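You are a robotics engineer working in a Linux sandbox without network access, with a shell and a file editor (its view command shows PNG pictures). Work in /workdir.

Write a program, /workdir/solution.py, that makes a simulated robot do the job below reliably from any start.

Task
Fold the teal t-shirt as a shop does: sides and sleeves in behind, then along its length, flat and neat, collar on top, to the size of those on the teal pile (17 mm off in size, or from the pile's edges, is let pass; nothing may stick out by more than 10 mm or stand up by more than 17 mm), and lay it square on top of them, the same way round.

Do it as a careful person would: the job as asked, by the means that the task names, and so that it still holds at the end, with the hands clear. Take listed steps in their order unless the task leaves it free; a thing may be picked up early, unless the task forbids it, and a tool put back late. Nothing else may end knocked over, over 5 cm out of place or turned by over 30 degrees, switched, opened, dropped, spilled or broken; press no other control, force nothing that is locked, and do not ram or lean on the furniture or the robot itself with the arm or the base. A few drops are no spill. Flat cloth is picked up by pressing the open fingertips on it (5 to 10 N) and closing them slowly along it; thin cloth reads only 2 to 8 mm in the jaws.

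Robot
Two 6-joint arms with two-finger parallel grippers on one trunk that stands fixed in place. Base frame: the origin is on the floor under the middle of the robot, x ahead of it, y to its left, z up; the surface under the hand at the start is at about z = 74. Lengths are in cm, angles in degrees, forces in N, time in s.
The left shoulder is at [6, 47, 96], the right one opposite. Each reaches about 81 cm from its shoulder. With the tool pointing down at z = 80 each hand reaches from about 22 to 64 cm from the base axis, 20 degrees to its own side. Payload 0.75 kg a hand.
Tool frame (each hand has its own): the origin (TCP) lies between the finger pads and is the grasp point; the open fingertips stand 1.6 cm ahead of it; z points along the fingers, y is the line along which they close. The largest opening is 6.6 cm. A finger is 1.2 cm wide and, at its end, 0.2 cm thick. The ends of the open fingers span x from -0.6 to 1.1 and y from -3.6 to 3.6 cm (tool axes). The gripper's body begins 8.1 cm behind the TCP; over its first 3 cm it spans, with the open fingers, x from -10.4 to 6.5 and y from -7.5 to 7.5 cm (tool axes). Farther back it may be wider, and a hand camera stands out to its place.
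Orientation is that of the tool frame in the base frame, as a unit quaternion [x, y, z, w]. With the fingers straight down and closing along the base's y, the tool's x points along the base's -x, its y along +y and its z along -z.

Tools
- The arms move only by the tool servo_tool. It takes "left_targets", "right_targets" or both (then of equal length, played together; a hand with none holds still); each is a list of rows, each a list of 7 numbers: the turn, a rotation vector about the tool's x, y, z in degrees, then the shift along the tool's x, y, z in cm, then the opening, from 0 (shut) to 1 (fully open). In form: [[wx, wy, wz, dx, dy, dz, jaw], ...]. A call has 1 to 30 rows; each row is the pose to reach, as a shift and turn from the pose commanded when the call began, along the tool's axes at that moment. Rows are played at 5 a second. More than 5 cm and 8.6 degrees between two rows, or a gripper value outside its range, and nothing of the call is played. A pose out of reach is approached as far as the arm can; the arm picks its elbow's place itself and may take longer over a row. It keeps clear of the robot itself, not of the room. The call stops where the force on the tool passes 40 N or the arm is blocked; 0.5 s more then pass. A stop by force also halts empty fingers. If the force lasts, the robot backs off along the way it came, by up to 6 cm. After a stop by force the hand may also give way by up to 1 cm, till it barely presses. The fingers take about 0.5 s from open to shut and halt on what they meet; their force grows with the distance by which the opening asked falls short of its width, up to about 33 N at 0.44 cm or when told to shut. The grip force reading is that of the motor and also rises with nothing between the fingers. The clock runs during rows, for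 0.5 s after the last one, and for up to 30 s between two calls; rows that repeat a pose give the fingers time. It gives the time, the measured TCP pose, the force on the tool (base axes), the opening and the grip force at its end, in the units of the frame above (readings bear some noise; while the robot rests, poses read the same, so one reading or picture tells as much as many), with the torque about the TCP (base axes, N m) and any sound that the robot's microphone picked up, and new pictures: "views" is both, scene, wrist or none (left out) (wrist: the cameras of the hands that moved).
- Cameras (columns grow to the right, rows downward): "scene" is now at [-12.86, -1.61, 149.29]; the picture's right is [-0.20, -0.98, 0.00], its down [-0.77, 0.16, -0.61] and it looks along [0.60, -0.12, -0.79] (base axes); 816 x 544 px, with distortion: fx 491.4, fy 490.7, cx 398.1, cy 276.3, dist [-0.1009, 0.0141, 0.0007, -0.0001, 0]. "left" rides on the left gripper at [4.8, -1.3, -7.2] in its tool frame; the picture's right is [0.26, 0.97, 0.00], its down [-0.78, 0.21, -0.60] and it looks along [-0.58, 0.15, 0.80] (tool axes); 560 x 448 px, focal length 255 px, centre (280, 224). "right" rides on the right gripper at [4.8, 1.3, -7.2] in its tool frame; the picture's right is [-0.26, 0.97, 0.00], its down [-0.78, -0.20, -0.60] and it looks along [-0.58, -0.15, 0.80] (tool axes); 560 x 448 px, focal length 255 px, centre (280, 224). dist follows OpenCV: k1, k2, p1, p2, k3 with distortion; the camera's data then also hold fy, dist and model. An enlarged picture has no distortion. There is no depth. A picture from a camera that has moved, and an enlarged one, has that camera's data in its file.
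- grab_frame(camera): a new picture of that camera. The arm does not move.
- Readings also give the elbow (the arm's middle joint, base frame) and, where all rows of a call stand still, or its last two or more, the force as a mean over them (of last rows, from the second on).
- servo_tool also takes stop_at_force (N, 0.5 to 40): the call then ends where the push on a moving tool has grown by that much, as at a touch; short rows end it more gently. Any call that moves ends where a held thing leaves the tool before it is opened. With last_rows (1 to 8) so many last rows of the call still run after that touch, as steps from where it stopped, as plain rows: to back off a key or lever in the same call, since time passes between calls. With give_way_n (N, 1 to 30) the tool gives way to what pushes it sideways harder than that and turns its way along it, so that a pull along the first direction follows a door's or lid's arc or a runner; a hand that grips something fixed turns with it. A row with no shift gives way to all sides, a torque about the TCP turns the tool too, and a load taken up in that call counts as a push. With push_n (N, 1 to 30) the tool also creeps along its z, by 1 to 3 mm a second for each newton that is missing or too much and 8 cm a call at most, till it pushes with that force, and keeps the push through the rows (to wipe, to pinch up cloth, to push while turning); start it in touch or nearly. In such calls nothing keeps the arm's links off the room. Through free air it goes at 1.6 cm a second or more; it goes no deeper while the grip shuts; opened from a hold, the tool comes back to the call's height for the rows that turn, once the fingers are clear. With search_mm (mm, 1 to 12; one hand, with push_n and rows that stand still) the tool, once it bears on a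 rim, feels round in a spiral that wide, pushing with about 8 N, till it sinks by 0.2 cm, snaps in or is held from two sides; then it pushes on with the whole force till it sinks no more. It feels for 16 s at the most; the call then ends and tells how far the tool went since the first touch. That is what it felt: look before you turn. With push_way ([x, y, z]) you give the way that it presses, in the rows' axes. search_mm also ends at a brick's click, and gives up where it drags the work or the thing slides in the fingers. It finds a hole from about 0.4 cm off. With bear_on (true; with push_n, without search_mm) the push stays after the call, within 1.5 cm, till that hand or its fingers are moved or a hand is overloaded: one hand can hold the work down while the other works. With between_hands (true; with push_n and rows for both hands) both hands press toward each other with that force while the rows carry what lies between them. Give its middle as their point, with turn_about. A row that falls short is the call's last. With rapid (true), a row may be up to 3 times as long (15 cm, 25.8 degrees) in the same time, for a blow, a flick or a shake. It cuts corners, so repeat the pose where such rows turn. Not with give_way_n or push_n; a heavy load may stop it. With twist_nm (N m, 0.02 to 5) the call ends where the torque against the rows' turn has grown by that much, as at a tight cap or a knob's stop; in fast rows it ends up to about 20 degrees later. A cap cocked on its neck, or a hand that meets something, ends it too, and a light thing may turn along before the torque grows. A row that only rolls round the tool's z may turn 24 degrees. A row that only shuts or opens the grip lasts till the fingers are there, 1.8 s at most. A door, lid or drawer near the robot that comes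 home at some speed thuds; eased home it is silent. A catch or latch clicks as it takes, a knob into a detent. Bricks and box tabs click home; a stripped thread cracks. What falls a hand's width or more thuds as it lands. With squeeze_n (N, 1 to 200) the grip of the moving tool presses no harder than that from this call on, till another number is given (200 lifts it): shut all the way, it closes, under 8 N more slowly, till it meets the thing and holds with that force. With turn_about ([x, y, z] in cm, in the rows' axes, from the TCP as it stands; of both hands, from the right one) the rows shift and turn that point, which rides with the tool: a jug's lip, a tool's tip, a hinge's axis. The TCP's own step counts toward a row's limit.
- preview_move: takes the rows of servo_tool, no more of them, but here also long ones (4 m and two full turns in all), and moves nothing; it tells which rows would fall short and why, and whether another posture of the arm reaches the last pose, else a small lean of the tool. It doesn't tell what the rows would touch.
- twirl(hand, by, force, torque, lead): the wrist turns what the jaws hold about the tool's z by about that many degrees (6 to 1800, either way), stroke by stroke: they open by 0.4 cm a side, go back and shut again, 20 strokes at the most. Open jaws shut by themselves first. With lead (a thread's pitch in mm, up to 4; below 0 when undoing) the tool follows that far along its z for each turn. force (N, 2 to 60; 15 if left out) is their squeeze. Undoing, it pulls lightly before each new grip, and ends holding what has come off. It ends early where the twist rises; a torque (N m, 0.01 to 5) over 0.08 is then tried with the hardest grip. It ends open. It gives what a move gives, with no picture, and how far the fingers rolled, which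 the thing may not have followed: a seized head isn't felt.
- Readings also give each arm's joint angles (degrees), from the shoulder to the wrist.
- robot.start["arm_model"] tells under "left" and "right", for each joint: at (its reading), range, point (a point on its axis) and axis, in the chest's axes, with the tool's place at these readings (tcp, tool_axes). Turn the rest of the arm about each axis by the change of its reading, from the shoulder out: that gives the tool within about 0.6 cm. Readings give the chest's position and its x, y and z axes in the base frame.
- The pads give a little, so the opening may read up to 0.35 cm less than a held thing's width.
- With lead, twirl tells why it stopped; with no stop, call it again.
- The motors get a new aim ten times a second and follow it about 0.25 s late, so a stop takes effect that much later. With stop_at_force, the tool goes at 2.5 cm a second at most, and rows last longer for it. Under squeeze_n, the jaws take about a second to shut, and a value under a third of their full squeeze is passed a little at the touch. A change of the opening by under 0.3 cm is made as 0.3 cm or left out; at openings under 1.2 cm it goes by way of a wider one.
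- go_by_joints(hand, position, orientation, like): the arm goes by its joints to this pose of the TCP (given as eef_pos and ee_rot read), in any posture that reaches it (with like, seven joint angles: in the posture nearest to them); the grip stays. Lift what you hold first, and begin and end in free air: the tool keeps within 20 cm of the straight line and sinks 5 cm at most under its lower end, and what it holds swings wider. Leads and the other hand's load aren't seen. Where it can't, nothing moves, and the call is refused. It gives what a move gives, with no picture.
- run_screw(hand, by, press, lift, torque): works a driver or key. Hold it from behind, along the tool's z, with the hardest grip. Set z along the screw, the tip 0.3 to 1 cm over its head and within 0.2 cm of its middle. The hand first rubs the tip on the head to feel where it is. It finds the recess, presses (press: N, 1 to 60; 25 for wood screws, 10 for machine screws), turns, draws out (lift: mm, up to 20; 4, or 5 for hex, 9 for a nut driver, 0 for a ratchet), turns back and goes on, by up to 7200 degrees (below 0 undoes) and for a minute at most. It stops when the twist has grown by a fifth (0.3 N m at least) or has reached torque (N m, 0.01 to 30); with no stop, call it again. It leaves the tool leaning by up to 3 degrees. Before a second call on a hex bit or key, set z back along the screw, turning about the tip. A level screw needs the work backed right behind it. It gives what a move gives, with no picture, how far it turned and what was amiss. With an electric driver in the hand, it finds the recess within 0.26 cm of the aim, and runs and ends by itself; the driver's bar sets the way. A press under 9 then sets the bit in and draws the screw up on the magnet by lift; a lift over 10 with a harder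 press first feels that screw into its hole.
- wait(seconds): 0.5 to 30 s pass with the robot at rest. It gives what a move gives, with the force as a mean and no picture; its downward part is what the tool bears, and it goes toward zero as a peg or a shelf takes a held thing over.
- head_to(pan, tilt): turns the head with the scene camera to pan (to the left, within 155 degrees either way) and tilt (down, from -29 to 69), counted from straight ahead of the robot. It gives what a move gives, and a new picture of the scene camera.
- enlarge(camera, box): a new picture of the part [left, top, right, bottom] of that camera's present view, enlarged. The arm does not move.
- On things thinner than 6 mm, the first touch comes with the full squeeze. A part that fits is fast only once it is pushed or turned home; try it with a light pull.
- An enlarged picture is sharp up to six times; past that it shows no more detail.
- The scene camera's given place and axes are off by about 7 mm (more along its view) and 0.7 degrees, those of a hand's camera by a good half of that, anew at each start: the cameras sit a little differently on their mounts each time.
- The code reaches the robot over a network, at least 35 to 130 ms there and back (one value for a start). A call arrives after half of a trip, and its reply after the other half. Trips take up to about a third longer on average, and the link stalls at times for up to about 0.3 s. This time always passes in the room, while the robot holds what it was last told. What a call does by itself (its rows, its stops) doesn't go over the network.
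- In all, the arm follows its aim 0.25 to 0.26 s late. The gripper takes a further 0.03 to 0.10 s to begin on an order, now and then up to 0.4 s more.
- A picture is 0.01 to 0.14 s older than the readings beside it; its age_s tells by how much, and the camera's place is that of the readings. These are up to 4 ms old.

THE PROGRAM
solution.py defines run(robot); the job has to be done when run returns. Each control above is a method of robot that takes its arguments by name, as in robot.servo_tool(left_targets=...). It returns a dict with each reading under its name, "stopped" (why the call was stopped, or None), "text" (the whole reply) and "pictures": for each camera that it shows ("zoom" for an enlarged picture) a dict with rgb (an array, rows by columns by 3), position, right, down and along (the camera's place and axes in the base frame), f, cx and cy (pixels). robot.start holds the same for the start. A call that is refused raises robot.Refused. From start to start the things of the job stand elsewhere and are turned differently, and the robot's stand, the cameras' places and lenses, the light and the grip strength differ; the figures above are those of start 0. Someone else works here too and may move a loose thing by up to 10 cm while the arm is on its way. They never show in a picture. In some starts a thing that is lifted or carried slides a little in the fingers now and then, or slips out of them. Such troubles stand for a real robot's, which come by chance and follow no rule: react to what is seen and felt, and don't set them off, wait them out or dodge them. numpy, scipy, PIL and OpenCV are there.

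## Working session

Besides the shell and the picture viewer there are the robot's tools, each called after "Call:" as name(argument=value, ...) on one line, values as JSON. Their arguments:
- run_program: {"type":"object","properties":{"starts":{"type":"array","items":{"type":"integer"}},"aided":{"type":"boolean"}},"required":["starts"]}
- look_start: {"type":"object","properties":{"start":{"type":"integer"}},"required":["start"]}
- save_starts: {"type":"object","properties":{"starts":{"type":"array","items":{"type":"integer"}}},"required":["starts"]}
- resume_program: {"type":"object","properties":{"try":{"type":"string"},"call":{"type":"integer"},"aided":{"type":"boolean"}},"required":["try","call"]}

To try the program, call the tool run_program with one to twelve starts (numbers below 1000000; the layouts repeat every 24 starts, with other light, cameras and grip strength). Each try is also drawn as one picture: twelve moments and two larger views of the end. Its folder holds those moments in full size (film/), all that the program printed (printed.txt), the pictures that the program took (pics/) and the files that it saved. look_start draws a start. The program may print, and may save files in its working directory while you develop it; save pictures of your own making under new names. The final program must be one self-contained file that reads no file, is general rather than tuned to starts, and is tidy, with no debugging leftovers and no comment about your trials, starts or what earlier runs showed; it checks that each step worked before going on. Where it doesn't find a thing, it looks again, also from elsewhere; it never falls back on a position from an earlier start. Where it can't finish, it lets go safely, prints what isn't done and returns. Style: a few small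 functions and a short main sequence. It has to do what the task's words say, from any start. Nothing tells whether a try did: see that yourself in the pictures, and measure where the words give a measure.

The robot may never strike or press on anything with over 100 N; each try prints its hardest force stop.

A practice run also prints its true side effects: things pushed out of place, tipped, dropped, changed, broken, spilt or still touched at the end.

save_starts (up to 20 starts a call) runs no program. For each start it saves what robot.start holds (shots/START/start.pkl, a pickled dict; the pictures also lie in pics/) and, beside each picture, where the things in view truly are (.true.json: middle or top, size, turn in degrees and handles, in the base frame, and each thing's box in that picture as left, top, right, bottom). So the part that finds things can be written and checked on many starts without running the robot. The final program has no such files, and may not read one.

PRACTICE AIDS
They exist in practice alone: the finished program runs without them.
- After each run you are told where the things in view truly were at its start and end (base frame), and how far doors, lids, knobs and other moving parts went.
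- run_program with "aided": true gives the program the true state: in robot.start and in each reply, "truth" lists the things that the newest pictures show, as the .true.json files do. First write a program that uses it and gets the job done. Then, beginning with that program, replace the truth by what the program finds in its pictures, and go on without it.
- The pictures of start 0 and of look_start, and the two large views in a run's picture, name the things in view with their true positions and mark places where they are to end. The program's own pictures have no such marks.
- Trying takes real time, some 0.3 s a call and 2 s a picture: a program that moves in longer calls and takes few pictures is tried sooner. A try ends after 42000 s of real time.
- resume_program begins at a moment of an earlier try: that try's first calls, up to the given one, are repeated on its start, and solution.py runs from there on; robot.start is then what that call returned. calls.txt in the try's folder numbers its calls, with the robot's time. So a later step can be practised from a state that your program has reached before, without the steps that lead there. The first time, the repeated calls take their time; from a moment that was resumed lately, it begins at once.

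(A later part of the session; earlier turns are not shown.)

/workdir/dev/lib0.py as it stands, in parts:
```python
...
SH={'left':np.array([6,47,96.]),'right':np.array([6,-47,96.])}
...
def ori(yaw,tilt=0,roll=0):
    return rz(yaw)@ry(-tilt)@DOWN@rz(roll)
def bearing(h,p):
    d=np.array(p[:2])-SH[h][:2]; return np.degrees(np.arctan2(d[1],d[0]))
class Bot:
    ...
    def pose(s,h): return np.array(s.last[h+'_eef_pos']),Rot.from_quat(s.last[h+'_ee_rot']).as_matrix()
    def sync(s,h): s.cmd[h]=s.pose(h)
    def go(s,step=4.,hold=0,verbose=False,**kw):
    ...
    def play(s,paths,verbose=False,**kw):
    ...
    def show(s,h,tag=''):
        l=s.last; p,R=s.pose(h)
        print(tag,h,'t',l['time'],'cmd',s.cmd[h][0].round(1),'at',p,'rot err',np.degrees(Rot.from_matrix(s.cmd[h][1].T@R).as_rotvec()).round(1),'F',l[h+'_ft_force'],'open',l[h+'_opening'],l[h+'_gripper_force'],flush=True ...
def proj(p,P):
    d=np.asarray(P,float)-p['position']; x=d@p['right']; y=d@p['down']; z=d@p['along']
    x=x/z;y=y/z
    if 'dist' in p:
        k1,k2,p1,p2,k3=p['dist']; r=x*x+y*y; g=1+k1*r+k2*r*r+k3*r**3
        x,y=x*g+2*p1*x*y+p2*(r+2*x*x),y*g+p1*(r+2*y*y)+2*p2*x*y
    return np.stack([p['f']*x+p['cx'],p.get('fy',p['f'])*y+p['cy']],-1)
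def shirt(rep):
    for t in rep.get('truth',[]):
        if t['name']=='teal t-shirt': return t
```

Call:
run_program(starts=[0,24,48,72], aided=true)

```text
start 0: the program ran to its end; ended at 31 s after 17 calls; force stops 2, the hardest at 48 N; side effects: none; picture: runs/005_start0/film.png
truly, at the start (base frame, cm): teal t-shirt middle [38.5, -2.7, 76.2], its own corners (two of the hem, then the upper outer ends) [[32.9, -3.0, 74.3], [39.1, -2.3, 74.2], [39.3, -9.7, 74.1], [38.6, 9.6, 74.1]], the middle of its top edge [44.0, -1.1, 74.2], 22% lying open; folded teal t-shirt middle [39.9, -35.2, 77.1], turned -103.0 degrees; folded teal t-shirt middle [40.9, -35.3, 75.0], turned -106.0 degrees
truly, at the end (base frame, cm): teal t-shirt middle [38.5, -2.3, 76.1], its own corners (two of the hem, then the upper outer ends) [[32.8, -2.8, 74.2], [39.1, -2.2, 74.2], [39.2, -9.7, 74.1], [38.1, 9.6, 74.8]], the middle of its top edge [44.1, -1.1, 74.2], 22% lying open; folded teal t-shirt middle [39.9, -35.2, 77.1], turned -103.0 degrees; folded teal t-shirt middle [40.9, -35.3, 75.0], turned -106.0 degrees
truly, parts that move: brown carton right bottom flap turns from 90 (shut) to 0 (open) degrees: -0 at the start, -0 to -0 on the way, -0 at the end; brown carton right wall turns from 90 (shut) to 0 (open) degrees: 2 at the start, 2 to 2 on the way, 2 at the end; brown carton back bottom flap turns from 90 (shut) to 0 (open) degrees: 0 at the start, 0 to 0 on the way, 0 at the end; brown carton back wall turns from 90 (shut) to 0 (open) degrees: 178 at the start, 178 to 178 on the way, 178 at the end; brown carton back top flap turns from 90 (shut) to 0 (open) degrees: 0 at the start, 0 to 0 on the way, 0 at the end
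wall 1798522542.047146
 left t 8.6 cmd [40. 35. 79.] at [40.34 34.65 79.63] rot err [ 0.8 -0.9 -0.1] F [1.1, 0.1, 2.2] open 3.31 0.0
 left t 9.7 cmd [40. 35. 77.] at [40.35 34.62 77.53] rot err [ 0.9 -1.  -0.1] F [0.7, -0.4, 3.1] open 3.31 0.0
   mean [0.9, -0.13, 2.01]
 left t 10.9 cmd [40.  35.  76.3] at [40.38 34.63 76.83] rot err [ 0.9 -1.  -0.1] F [0.6, -0.2, 1.9] open 3.31 0.1
   mean [0.95, 0.0, 2.11]
 left t 12.1 cmd [40.  35.  75.8] at [40.36 34.62 76.33] rot err [ 0.9 -0.9 -0.1] F [1.1, -0.6, 1.4] open 3.31 0.0
   mean [0.88, -0.1, 1.96]
 left t 13.2 cmd [40.  35.  75.3] at [40.3  34.58 75.84] rot err [ 0.9 -0.9 -0.1] F [-0.1, -0.3, 1.8] open 3.31 0.1
   mean [0.77, -0.13, 2.1]
 left t 14.4 cmd [40.  35.  74.8] at [40.35 34.55 75.61] rot err [ 0.9 -1.1 -0.1] F [-1.8, 1.7, 15.8] open 3.33 0.8
   mean [-1.46, 1.47, 11.67]
 left t 15.5 cmd [40.  35.  74.3] at [40.36 34.55 75.59] rot err [ 0.8 -1.2 -0.1] F [-6.8, 3.2, 29.6] open 3.33 0.9
   mean [-6.55, 3.93, 26.75]
STOP stopped in row 3 (left hand): the force on the tool passed its limit at 43 N (the readings are from after the stop); the commanded pose is now the measured one
 left t 16.7 cmd [40.4 34.6 75.6] at [40.35 34.57 75.62] rot err [0. 0. 0.] F [-2.4, -0.2, 9.0] open 3.3 0.1
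   mean [-11.84, 5.83, 35.82]
STOP stopped in row 3 (left hand): the force on the tool passed its limit at 48 N (the readings are from after the stop); the commanded pose is now the measured one
 left t 17.7 cmd [40.4 34.6 75.6] at [40.37 34.56 75.61] rot err [0. 0. 0.] F [-1.8, 0.5, 10.9] open 3.3 0.2
   mean [-15.53, 2.09, 34.24]
T 34.97805833816528
 left t 20.9 cmd [36.8  8.2 84.8] at [36.86  8.59 84.78] rot err [-0.5 -0.4 -0.1] F [-3.8, 6.1, 0.2] open 3.31 0.0
T 40.07165718078613
 left t 25.7 cmd [36.8  8.2 74.8] at [37.33  8.07 76.  ] rot err [-0.5 -1.5  0.2] F [1.3, -0.5, 12.0] open 0.0 21.8
T 134.76682138442993
 left t 29.5 cmd [ 42.  18. 135.] at [ 41.43  18.06 134.67] rot err [ 0.1 -0.3  0.5] F [-3.7, 2.6, -6.5] open 0.0 21.5
T 182.63753485679626
{'name': 'teal t-shirt', 'centre': [38.5, -2.3, 76.1], 'corners': [[27.1, -0.1, 75.3], [35.2, -11.4, 75.8], [49.6, -3.8, 75.0], [37.3, 10.4, 74.2]], 'top_z': 80.4, 'own_corners': [[32.8, -2.8, 74.2], [39.1, -2.2, 74.2], [39.2, -9.7, 74.1], [38.1, 9.6, 74.8]], 'lies_open': 0.22, 'neck': [44.1, -1.1, 74.2]}
T 188.2395281791687 1798522730.2866762

start 24: the program ran to its end; ended at 33 s after 17 calls; force stops 0; side effects: te tee is still touched; picture: runs/005_start24/film.png
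truly, at the start (base frame, cm): teal t-shirt middle [38.5, -2.7, 76.2], its own corners (two of the hem, then the upper outer ends) [[32.9, -3.0, 74.3], [39.1, -2.3, 74.2], [39.3, -9.7, 74.1], [38.6, 9.6, 74.1]], the middle of its top edge [44.0, -1.2, 74.2], 22% lying open; folded teal t-shirt middle [39.9, -35.2, 77.1], turned -103.0 degrees; folded teal t-shirt middle [40.9, -35.3, 75.0], turned -106.0 degrees
truly, at the end (base frame, cm): teal t-shirt middle [44.8, 16.1, 112.7], its own corners (two of the hem, then the upper outer ends) [[39.3, 16.4, 129.3], [37.0, 10.5, 123.2], [41.1, 12.1, 96.5], [38.4, 21.0, 97.9]], the middle of its top edge [46.0, 17.3, 95.5], 11% lying open; folded teal t-shirt middle [39.9, -35.2, 77.1], turned -103.0 degrees; folded teal t-shirt middle [40.9, -35.3, 75.0], turned -106.0 degrees
truly, parts that move: brown carton right bottom flap turns from 90 (shut) to 0 (open) degrees: -0 at the start, -0 to -0 on the way, -0 at the end; brown carton right wall turns from 90 (shut) to 0 (open) degrees: 2 at the start, 2 to 2 on the way, 2 at the end; brown carton back bottom flap turns from 90 (shut) to 0 (open) degrees: 0 at the start, 0 to 0 on the way, 0 at the end; brown carton back wall turns from 90 (shut) to 0 (open) degrees: 178 at the start, 178 to 178 on the way, 178 at the end; brown carton back top flap turns from 90 (shut) to 0 (open) degrees: 0 at the start, 0 to 0 on the way, 0 at the end
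wall 1798522543.955475
 left t 10.4 cmd [60. 20. 79.] at [60.12 19.57 79.75] rot err [ 0.7 -0.5 -0.5] F [2.1, -0.5, 1.5] open 3.19 0.1
 left t 11.5 cmd [60. 20. 77.] at [60.16 19.55 77.67] rot err [ 0.6 -0.5 -0.6] F [1.4, -0.4, 1.7] open 3.19 0.1
   mean [1.26, -0.58, 2.22]
 left t 12.7 cmd [60.  20.  76.3] at [60.08 19.58 76.78] rot err [ 0.6 -0.3 -0.5] F [-1.2, 1.6, 2.1] open 3.19 0.0
   mean [-1.06, 0.5, 1.9]
 left t 13.8 cmd [60.  20.  75.8] at [60.06 19.59 76.36] rot err [ 0.7 -0.4 -0.5] F [0.9, -0.2, 1.6] open 3.19 0.0
   mean [1.31, -1.08, 1.94]
 left t 15.0 cmd [60.  20.  75.3] at [60.07 19.59 76.01] rot err [ 0.6 -0.6 -0.5] F [0.3, 0.5, 6.5] open 3.2 0.3
   mean [1.03, 0.12, 4.01]
 left t 16.2 cmd [60.  20.  74.8] at [60.09 19.59 75.99] rot err [ 0.6 -0.6 -0.6] F [-10.3, 5.1, 12.4] open 3.19 0.1
   mean [-8.08, 4.26, 10.69]
 left t 17.3 cmd [60.  20.  74.3] at [60.15 19.55 75.96] rot err [ 0.6 -0.8 -0.6] F [-13.4, 6.8, 16.6] open 3.19 0.1
   mean [-14.24, 6.83, 17.01]
 left t 18.5 cmd [60.  20.  73.8] at [60.22 19.53 75.96] rot err [ 0.7 -1.1 -0.7] F [-16.7, 8.3, 21.1] open 3.19 0.7
   mean [-16.8, 8.47, 21.51]
 left t 19.6 cmd [60.  20.  73.3] at [60.39 19.45 75.96] rot err [ 0.6 -1.4 -0.7] F [-20.2, 9.9, 23.9] open 3.19 0.0
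   mean [-20.47, 9.95, 25.26]
T 39.403252363204956
 left t 23.6 cmd [29.  -1.  84.8] at [29.11 -0.93 85.32] rot err [ 0.  -0.4 -0.2] F [-4.2, 7.8, -0.5] open 3.19 0.1
T 46.32231640815735
 left t 27.9 cmd [29.  -1.  74.8] at [29.22 -1.45 76.03] rot err [-0.3 -1.3  0.1] F [-0.7, 3.1, 6.8] open 0.32 32.4
T 127.31985187530518
 left t 31.9 cmd [ 42.  18. 135.] at [ 41.79  18.37 134.97] rot err [ 0.3 -0.1 -0.4] F [-3.2, 2.4, -6.9] open 0.32 32.8
T 208.42367696762085
{'name': 'teal t-shirt', 'centre': [44.7, 16.2, 112.7], 'corners': [[37.0, 10.5, 123.2], [50.9, 10.5, 96.1], [51.9, 19.9, 97.0], [37.3, 21.9, 99.1]], 'top_z': 136.0, 'own_corners': [[39.3, 16.4, 129.4], [37.0, 10.5, 123.2], [40.9, 12.2, 96.5], [38.3, 21.1, 97.9]], 'lies_open': 0.11, 'neck': [45.7, 17.4, 95.5]}
T 225.8924479484558 1798522769.847926

start 48: the program ran to its end; ended at 32 s after 17 calls; force stops 2, the hardest at 53 N; side effects: none; picture: runs/005_start48/film.png
truly, at the start (base frame, cm): teal t-shirt middle [38.5, -2.7, 76.2], its own corners (two of the hem, then the upper outer ends) [[32.9, -3.0, 74.3], [39.1, -2.3, 74.2], [39.3, -9.7, 74.1], [38.6, 9.6, 74.1]], the middle of its top edge [44.0, -1.2, 74.2], 22% lying open; folded teal t-shirt middle [39.9, -35.2, 77.1], turned -103.0 degrees; folded teal t-shirt middle [40.9, -35.3, 75.0], turned -106.0 degrees
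truly, at the end (base frame, cm): teal t-shirt middle [38.7, -2.5, 76.1], its own corners (two of the hem, then the upper outer ends) [[33.0, -3.1, 74.2], [39.3, -2.2, 74.2], [39.8, -9.7, 74.1], [38.2, 9.9, 74.2]], the middle of its top edge [44.3, -0.5, 74.2], 22% lying open; folded teal t-shirt middle [39.9, -35.2, 77.1], turned -103.0 degrees; folded teal t-shirt middle [40.9, -35.3, 75.0], turned -106.0 degrees
truly, parts that move: brown carton right bottom flap turns from 90 (shut) to 0 (open) degrees: -0 at the start, -0 to -0 on the way, -0 at the end; brown carton back bottom flap turns from 90 (shut) to 0 (open) degrees: 0 at the start, 0 to 0 on the way, 0 at the end; brown carton back wall turns from 90 (shut) to 0 (open) degrees: 178 at the start, 178 to 178 on the way, 178 at the end; brown carton back top flap turns from 90 (shut) to 0 (open) degrees: 0 at the start, 0 to 0 on the way, 0 at the end; brown carton right wall turns from 90 (shut) to 0 (open) degrees: 2 at the start, 2 to 2 on the way, 2 at the end
wall 1798522544.028334
 left t 8.2 cmd [30. 30. 79.] at [30.42 29.5  79.76] rot err [ 0.4 -1.4 -0.4] F [0.6, 0.0, 2.8] open 3.28 0.0
 left t 9.4 cmd [30. 30. 77.] at [30.42 29.51 77.71] rot err [ 0.3 -1.4 -0.3] F [1.9, -0.8, 1.7] open 3.28 0.0
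   mean [1.2, -0.74, 2.15]
 left t 10.6 cmd [30.  30.  76.3] at [30.46 29.49 77.03] rot err [ 0.2 -1.5 -0.3] F [0.9, -1.2, 1.8] open 3.28 0.0
   mean [1.17, -0.42, 2.14]
 left t 11.7 cmd [30.  30.  75.8] at [30.39 29.53 76.47] rot err [ 0.3 -1.4 -0.3] F [0.5, 0.6, 1.9] open 3.28 0.0
   mean [0.7, -0.51, 2.33]
 left t 12.9 cmd [30.  30.  75.3] at [30.39 29.51 75.94] rot err [ 0.3 -1.4 -0.1] F [0.9, -0.6, 2.0] open 3.28 0.3
   mean [0.88, -0.84, 2.34]
 left t 14.1 cmd [30.  30.  74.8] at [30.36 29.54 75.6 ] rot err [ 0.3 -1.3 -0.1] F [-0.8, 1.4, 14.9] open 3.3 1.0
   mean [-0.94, 2.26, 12.15]
 left t 15.2 cmd [30.  30.  74.3] at [30.38 29.54 75.58] rot err [ 0.3 -1.4 -0.3] F [-6.2, 6.5, 35.5] open 3.3 1.3
   mean [-5.95, 6.24, 32.49]
STOP stopped in row 2 (left hand): the force on the tool passed its limit at 53 N (the readings are from after the stop); the commanded pose is now the measured one
 left t 16.2 cmd [30.4 29.6 75.6] at [30.36 29.56 75.61] rot err [0. 0. 0.] F [-1.5, 1.6, 4.4] open 3.28 0.1
   mean None
STOP stopped in row 3 (left hand): the force on the tool passed its limit at 49 N (the readings are from after the stop); the commanded pose is now the measured one
 left t 17.2 cmd [30.4 29.6 75.6] at [30.38 29.55 75.61] rot err [0. 0. 0.] F [-1.9, 1.0, 5.3] open 3.25 0.1
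   mean [-13.41, 9.66, 42.92]
T 44.09791564941406
 left t 20.9 cmd [48.  -3.5 84.8] at [47.78 -3.29 84.76] rot err [-0.4  0.3 -0. ] F [-6.1, 8.4, 0.2] open 3.28 0.1
T 52.52650451660156
 left t 29.1 cmd [48.  -3.5 74.8] at [48.11 -4.09 76.32] rot err [ 0.1 -1.4  0.3] F [-1.3, 1.2, 11.5] open 0.62 4.3
T 234.4140522480011
STOP stopped in row 4 (left hand): the held thing left the tool; the commanded pose is now the measured one
 left t 31.0 cmd [46.3  1.6 86.6] at [46.27  1.58 86.55] rot err [0. 0. 0.] F [3.0, -4.0, 0.6] open 0.0 18.3
T 266.3072066307068
{'name': 'teal t-shirt', 'centre': [38.7, -2.5, 76.1], 'corners': [[27.5, -0.5, 75.5], [35.9, -11.7, 75.6], [50.0, -2.5, 74.8], [37.1, 10.3, 74.5]], 'top_z': 80.3, 'own_corners': [[33.0, -3.1, 74.2], [39.3, -2.2, 74.2], [39.8, -9.7, 74.1], [38.2, 9.9, 74.2]], 'lies_open': 0.22, 'neck': [44.3, -0.5, 74.2]}
T 271.96027541160583 1798522815.988612

start 72: the program ran to its end; ended at 37 s after 17 calls; force stops 1, the hardest at 43 N; side effects: te tee is still touched; picture: runs/005_start72/film.png
truly, at the start (base frame, cm): teal t-shirt middle [38.5, -2.7, 76.2], its own corners (two of the hem, then the upper outer ends) [[32.9, -3.0, 74.3], [39.1, -2.3, 74.2], [39.3, -9.7, 74.1], [38.6, 9.6, 74.1]], the middle of its top edge [44.0, -1.1, 74.2], 22% lying open; folded teal t-shirt middle [39.9, -35.2, 77.1], turned -103.0 degrees; folded teal t-shirt middle [40.9, -35.3, 75.0], turned -106.0 degrees
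truly, at the end (base frame, cm): teal t-shirt middle [43.1, 16.8, 114.4], its own corners (two of the hem, then the upper outer ends) [[48.3, 15.0, 119.8], [49.0, 17.8, 99.9], [39.4, 20.9, 92.8], [47.1, 9.1, 119.4]], the middle of its top edge [42.6, 16.8, 106.7], 11% lying open; folded teal t-shirt middle [39.9, -35.2, 77.1], turned -103.0 degrees; folded teal t-shirt middle [40.9, -35.3, 75.0], turned -106.0 degrees
truly, parts that move: brown carton right wall turns from 90 (shut) to 0 (open) degrees: 2 at the start, 2 to 2 on the way, 2 at the end; brown carton back bottom flap turns from 90 (shut) to 0 (open) degrees: 0 at the start, 0 to 0 on the way, 0 at the end; brown carton back wall turns from 90 (shut) to 0 (open) degrees: 178 at the start, 178 to 178 on the way, 178 at the end; brown carton back top flap turns from 90 (shut) to 0 (open) degrees: 0 at the start, 0 to 0 on the way, 0 at the end; brown carton right bottom flap turns from 90 (shut) to 0 (open) degrees: -0 at the start, -0 to -0 on the way, -0 at the end
wall 1798522545.2673137
 left t 8.6 cmd [55. 45. 79.] at [55.16 44.62 79.37] rot err [ 1.  -0.1 -0.4] F [1.7, 0.3, 2.0] open 3.28 0.0
 left t 9.8 cmd [55. 45. 77.] at [55.17 44.59 77.3 ] rot err [ 1.  -0.1 -0.5] F [1.8, -0.5, 1.4] open 3.28 0.0
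   mean [1.28, -0.21, 1.65]
 left t 10.9 cmd [55.  45.  76.3] at [55.14 44.59 76.65] rot err [ 1.  -0.1 -0.5] F [0.6, 0.6, 2.2] open 3.28 0.1
   mean [1.38, 0.22, 2.0]
 left t 12.1 cmd [55.  45.  75.8] at [55.15 44.58 76.14] rot err [ 1.  -0.2 -0.5] F [1.0, -0.3, 1.5] open 3.28 0.0
   mean [1.56, -0.08, 2.0]
 left t 13.3 cmd [55.  45.  75.3] at [55.16 44.6  75.83] rot err [ 1.  -0.2 -0.5] F [-1.9, 0.7, 9.6] open 3.29 0.0
   mean [-1.44, 0.4, 7.84]
 left t 14.5 cmd [55.  45.  74.8] at [55.17 44.6  75.8 ] rot err [ 1.  -0.3 -0.5] F [-9.8, 0.7, 16.0] open 3.29 0.6
   mean [-9.31, 1.16, 15.59]
 left t 15.7 cmd [55.  45.  74.3] at [55.19 44.6  75.76] rot err [ 1.  -0.3 -0.6] F [-14.1, 0.4, 26.1] open 3.29 1.0
   mean [-13.86, 1.16, 24.77]
 left t 16.9 cmd [55.  45.  73.8] at [55.21 44.61 75.74] rot err [ 1.1 -0.4 -0.9] F [-21.2, 2.6, 32.9] open 3.3 0.5
   mean [-20.36, 1.74, 31.63]
STOP stopped in row 2 (left hand): the force on the tool passed its limit at 43 N (the readings are from after the stop); the commanded pose is now the measured one
 left t 17.8 cmd [55.2 44.6 75.8] at [55.17 44.61 75.83] rot err [0. 0. 0.] F [-3.0, 0.7, 9.2] open 3.26 0.0
   mean None
T 38.31594491004944
 left t 23.3 cmd [35.5  6.  84.8] at [35.48  6.48 84.7 ] rot err [-0.2  1.  -0.2] F [-4.1, 6.2, -0.3] open 3.28 0.0
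T 50.228962421417236
 left t 31.9 cmd [35.5  6.  74.8] at [36.13  5.64 76.22] rot err [-2.1  0.9  0.4] F [-1.9, 1.7, 11.8] open 0.5 4.3
T 263.6255044937134
 left t 36.1 cmd [ 42.  18. 135.] at [ 41.07  18.13 134.91] rot err [-0.  -0.2  1.2] F [-3.2, 3.2, -7.7] open 0.28 29.0
T 331.238520860672
{'name': 'teal t-shirt', 'centre': [43.1, 16.7, 114.4], 'corners': [[38.5, 22.8, 93.5], [41.0, 9.9, 101.6], [48.1, 9.5, 120.0], [47.4, 24.4, 104.0]], 'top_z': 135.4, 'own_corners': [[48.3, 14.9, 119.8], [49.0, 17.6, 99.9], [39.4, 20.7, 92.7], [47.1, 9.0, 119.4]], 'lies_open': 0.11, 'neck': [42.6, 16.7, 106.7]}
T 345.2606816291809 1798522890.5279973
```

```bash
cd /workdir; cat > dev/mont.py <<'E'
import sys,cv2,numpy as np,glob
def mont(files,cols,w,out='/workdir/tmp/a.jpg',crop=None):
    ims=[]
    for f in files:
        im=cv2.imread(f) if isinstance(f,str) else f
        if crop: im=im[crop[1]:crop[3],crop[0]:crop[2]]
        h=int(w*.72); s=min(w/im.shape[1],h/im.shape[0]); im=cv2.resize(im,None,fx=s,fy=s,interpolation=cv2.INTER_AREA)
        c=np.zeros((h,w,3),'u1'); c[:im.shape[0],:im.shape[1]]=im[:h,:w]
        if isinstance(f,str): cv2.putText(c,f.split('runs/')[-1].replace('pics/','').replace('start','s')[:-4],(3,14),0,.45,(0,0,255),1)
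        ims.append(c)
    while len(ims)%cols: ims.append(ims[0]*0)
    cv2.imwrite(out,np.vstack([np.hstack(ims[i:i+cols]) for i in range(0,len(ims),cols)]),[1,88])
if __name__=='__main__':
    mont(sys.argv[3:],int(sys.argv[1]),int(sys.argv[2]))
E
ls runs/005_start0/pics | grep png | tr '\n' ' '; f=""; for s in 0 24 48 72; do f="$f $(ls runs/005_start$s/pics/*_left.png | sed -n 2,3p) $(ls runs/005_start$s/pics/*_scene.png | tail -1)"; done; python3 dev/mont.py 3 480 $f
```

```text
000_left.png 000_right.png 000_scene.png 002_scene.png 016_left.png 016_scene.png 017_left.png 017_scene.png 018_left.png 018_scene.png 019_scene.png 
```

View /workdir/tmp/a.jpg

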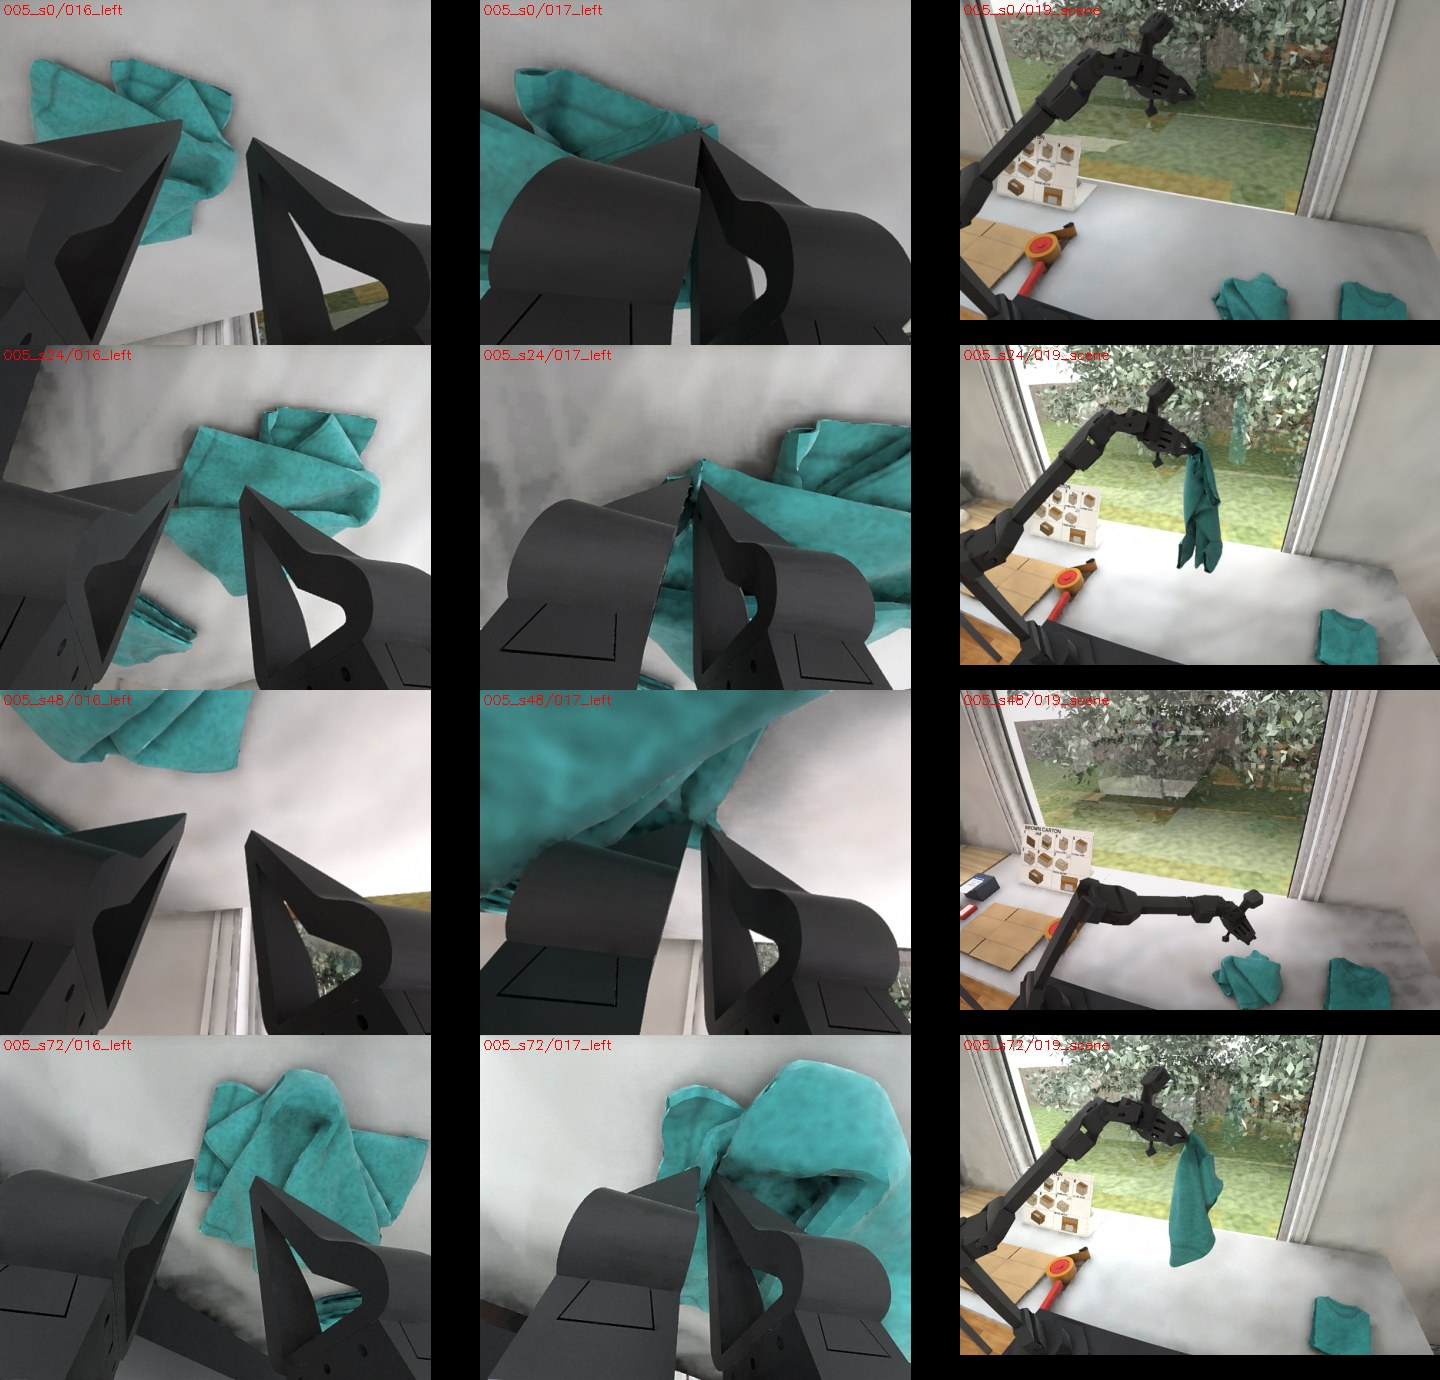

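```bash
cd /workdir
cat >> dev/lib0.py <<'E'
import os,pickle
LOG=None
def log(*a):
    global LOG
    if LOG is None: LOG=open('log.txt','w')
    print(*a,file=LOG,flush=True)
def _show(s,h,tag=''):
    l=s.last; p,R=s.pose(h)
    log(f"{tag} {h[0]} t={l['time']} cmd",s.cmd[h][0].round(1),'at',p.round(2),'F',l[h+'_ft_force'],'T',l[h+'_ft_torque'],'open',l[h+'_opening'],l[h+'_gripper_force'],'STOP '+l['stopped'][:70] if l['stopped'] else '')
Bot.show=_show
S=10; X0,X1,Y0,Y1=15,90,-60,65
def grid(z=74.3):
    X,Y=np.meshgrid(X1-np.arange((X1-X0)*S)/S,Y1-np.arange((Y1-Y0)*S)/S,indexing='ij')
    return np.stack([X,Y,0*X+z],-1)
def topview(p,z=74.3):
    uv=proj(p,grid(z)).astype('f4'); return cv2.remap(p['rgb'],uv[...,0],uv[...,1],cv2.INTER_LINEAR)
def to_xy(uv): uv=np.asarray(uv,float); return np.stack([X1-uv[...,1]/S,Y1-uv[...,0]/S],-1)
def to_px(xy): xy=np.asarray(xy,float); return np.stack([(Y1-xy[...,1])*S,(X1-xy[...,0])*S],-1)
def teal(rgb):
    r,g,b=cv2.GaussianBlur(rgb,(3,3),0).astype('f4').transpose(2,0,1)
    return (((g+b)/2-r>.22*(g+b)/2+4)&(b>.7*g)&(b<1.25*g)).astype('u1')
def unit(v): v=np.asarray(v,float); return v/np.linalg.norm(v)
def wrist_dist(h,p,R): return np.linalg.norm(np.asarray(p)-20*R[:,2]-SH[h])
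def reach_ori(h,p,close=None,tilt=0,lim=58.5):
    """tool orientation with level closing axis near `close` (deg), tilted as little as reach allows"""
    be=bearing(h,p); best=None
    want=be if close is None else be+((close-90-be+90)%180-90)
    for dy in np.arange(-90,91,5):
        for t in np.arange(tilt,91,2.5):
            R=ori(be+dy,t)
            if wrist_dist(h,p,R)<lim:
                c=abs(be+dy-want)+1.5*t+(5*max(0,t-35))
                if best is None or c<best[0]: best=(c,R)
                break
    return best[1] if best else ori(be,70)
E
cat > solution.py <<'E'
import sys,os; sys.path.insert(0,'/workdir/dev')
from lib0 import *
PARK=(np.array([22,66,112.]),ori(25))
def look(b,tag,pile):
    r=b.r.grab_frame(camera='scene'); sc=r['pictures']['scene']
    box=proj(sc,[[x,y,74] for x in (22,80) for y in (-22,60)]); box=[*np.maximum(box.min(0),0),*np.minimum(box.max(0),[815,543])]
    z=b.r.enlarge(camera='scene',box=[float(v) for v in box])['pictures']['zoom']
    top=topview(z); m=teal(top)
    for t in pile:
        for zz in (74,78.2):
            a=np.radians(t['yaw']); u=np.array([np.cos(a),np.sin(a)]); v=np.array([-u[1],u[0]])
            c=np.array([t['centre'][:2]+u*i*11+v*j*13 for i,j in((1,1),(1,-1),(-1,-1),(-1,1))]); c=sc['position'][:2]+(c-sc['position'][:2])*(sc['position'][2]-74.3)/(sc['position'][2]-zz)
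            cv2.fillPoly(m,[to_px(c).astype('i4')],0)
    m=cv2.morphologyEx(m,cv2.MORPH_OPEN,np.ones((5,5)))
    c=max(cv2.findContours(m,0,1)[0],key=cv2.contourArea)[:,0]
    cv2.imwrite(f'top_{tag}.png',top[...,::-1]); pickle.dump(shirt(r),open(f'top_{tag}.pkl','wb')); log(tag,'area',cv2.contourArea(c)/S/S,shirt(r))
    return to_xy(c)
def corner_at(C,i):
    near=C[np.linalg.norm(C-C[i],axis=1)<4.5]; return unit(near.mean(0)-C[i])
def pinch(b,h,xy,close,op,mode,tag):
    p=np.array([*xy,77.]); R=reach_ori(h,p,close); tl=np.arccos(-R[2,2]); zc=74+1.6*np.cos(tl)+1.1*np.sin(tl)
    p[:2]-=1.6*R[:2,2]; p[2]=zc+1.6
    log(tag,'pinch',np.round(xy,1),'tilt',np.degrees(tl).round(),'close',round(close),np.degrees(np.arctan2(R[1,1],R[0,1])).round(),'op',op,mode,'zc',round(zc,2))
    b.go(step=4.9,**{h:(p+[0,0,9],R,op)}); b.go(step=3,**{h:(p,R)}); b.show(h,tag)
    shut={'a':[0,0],'b':[0,0],'c':[j for j in (.75,.5,.28) if j<op-.1]+[0,0]}[mode[1]]
    kw={'squeeze_n':30 if mode[1]=='b' else 200}
    if mode[0]=='P':
        b.play({h:[(p,R,op)]*3},push_n=5,push_way=[float(v) for v in R.T@[0,0,-1]],views='wrist'); b.show(h,tag)
        b.play({h:[(p,R,j) for j in shut]},views='wrist',**kw); b.show(h,tag); b.sync(h)
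    else:
        k=40000/np.sum((p[:2]-SH[h][:2])**2); lag=b.pose(h)[0][2]-p[2]
        q=p.copy(); q[2]=zc+.25-lag-7/k
        b.play({h:[((p+q)/2,R,op),(q,R,op)]},views='wrist'); b.show(h,tag)
        b.play({h:[(q,R,j) for j in shut]},views='wrist',**kw); b.show(h,tag)
    p,R=b.cmd[h]; b.go(**{h:(p+[0,0,7],R)},step=2.4,views='wrist'); b.show(h,tag)
    return b.last[h+'_opening']>.05
def run(robot):
    t0=time.time(); st=int(os.getcwd().split('start')[-1]); rng=np.random.default_rng(st)
    b=Bot(robot)
    b.go(left=PARK,right=(np.array([22,-62,112.]),ori(-25)))
    r=robot.head_to(pan=5,tilt=52); sc=r['pictures']['scene']; pile=[t for t in r['truth'] if 'folded' in t['name']]
    cal=[]
    for xy,close in [((30,45),90),((30,30),0),((48,36),60),((62,48),90),((68,32),75),((48,36),150)]:
        p=np.array([*xy,77.5]); R=reach_ori('left',p,close)
        b.go(left=(p+[0,0,5],R,1),step=4.9); b.go(left=(p,R),hold=1); u,v=proj(sc,p)
        cal.append((b.pose('left'),robot.enlarge(camera='scene',box=[u-68,v-55,u+68,v+35])['pictures']['zoom']))
    pickle.dump(cal,open('cal.pkl','wb'))
    b.go(left=(np.array([40,40,100.]),ori(0))); b.go(left=PARK)
    prev=None
    for n in range(4):
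        C=look(b,n,pile)
        if prev is None:
            d=np.linalg.norm(C-C.mean(0),axis=1); d[np.linalg.norm(C-SH['left'][:2],axis=1)>66]=0
            d[(C-C.mean(0))@([0,1] if st%2 else [-1,-.3])<6]=0; i=d.argmax()
        else: i=np.linalg.norm(C-prev,axis=1).argmax()
        u=corner_at(C,i); op=rng.choice([1,.7]); mode=rng.choice(list('PZ'))+rng.choice(list('abc')); across=rng.random()<.6
        log('across',across)
        ok=pinch(b,'left',C[i]+u*(3 if across else op*3.3-.5),np.degrees(np.arctan2(u[1],u[0]))+90*across,op,mode,f'n{n}')
        if ok:
            A,B=(np.array([62,48.]),np.array([27,2.])) if n%2==0 else (np.array([30,8.]),np.array([66,52.]))
            q=np.array([*A,131]); b.go(left=(b.cmd['left'][0]+[0,0,14],b.cmd['left'][1]),step=4.9)
            b.go(left=(q,reach_ori('left',q,None,45)),step=4.9,hold=2,views='both'); b.show('left','up')
            ok=not b.last['stopped']
        if ok:
            q=np.array([*B,78]); b.go(left=(q,reach_ori('left',q,None,15)),step=4,views='scene'); b.show('left','laid'); prev=B
        p,R=b.cmd['left']; b.play({'left':[(p,R,1)]+[(p+[0,0,d],R,1) for d in (3,7,11,15)]}); b.go(left=PARK,step=4.9); log('wall',time.time()-t0,ok)
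    look(b,4,pile)
E
```

```text
(no output)
```

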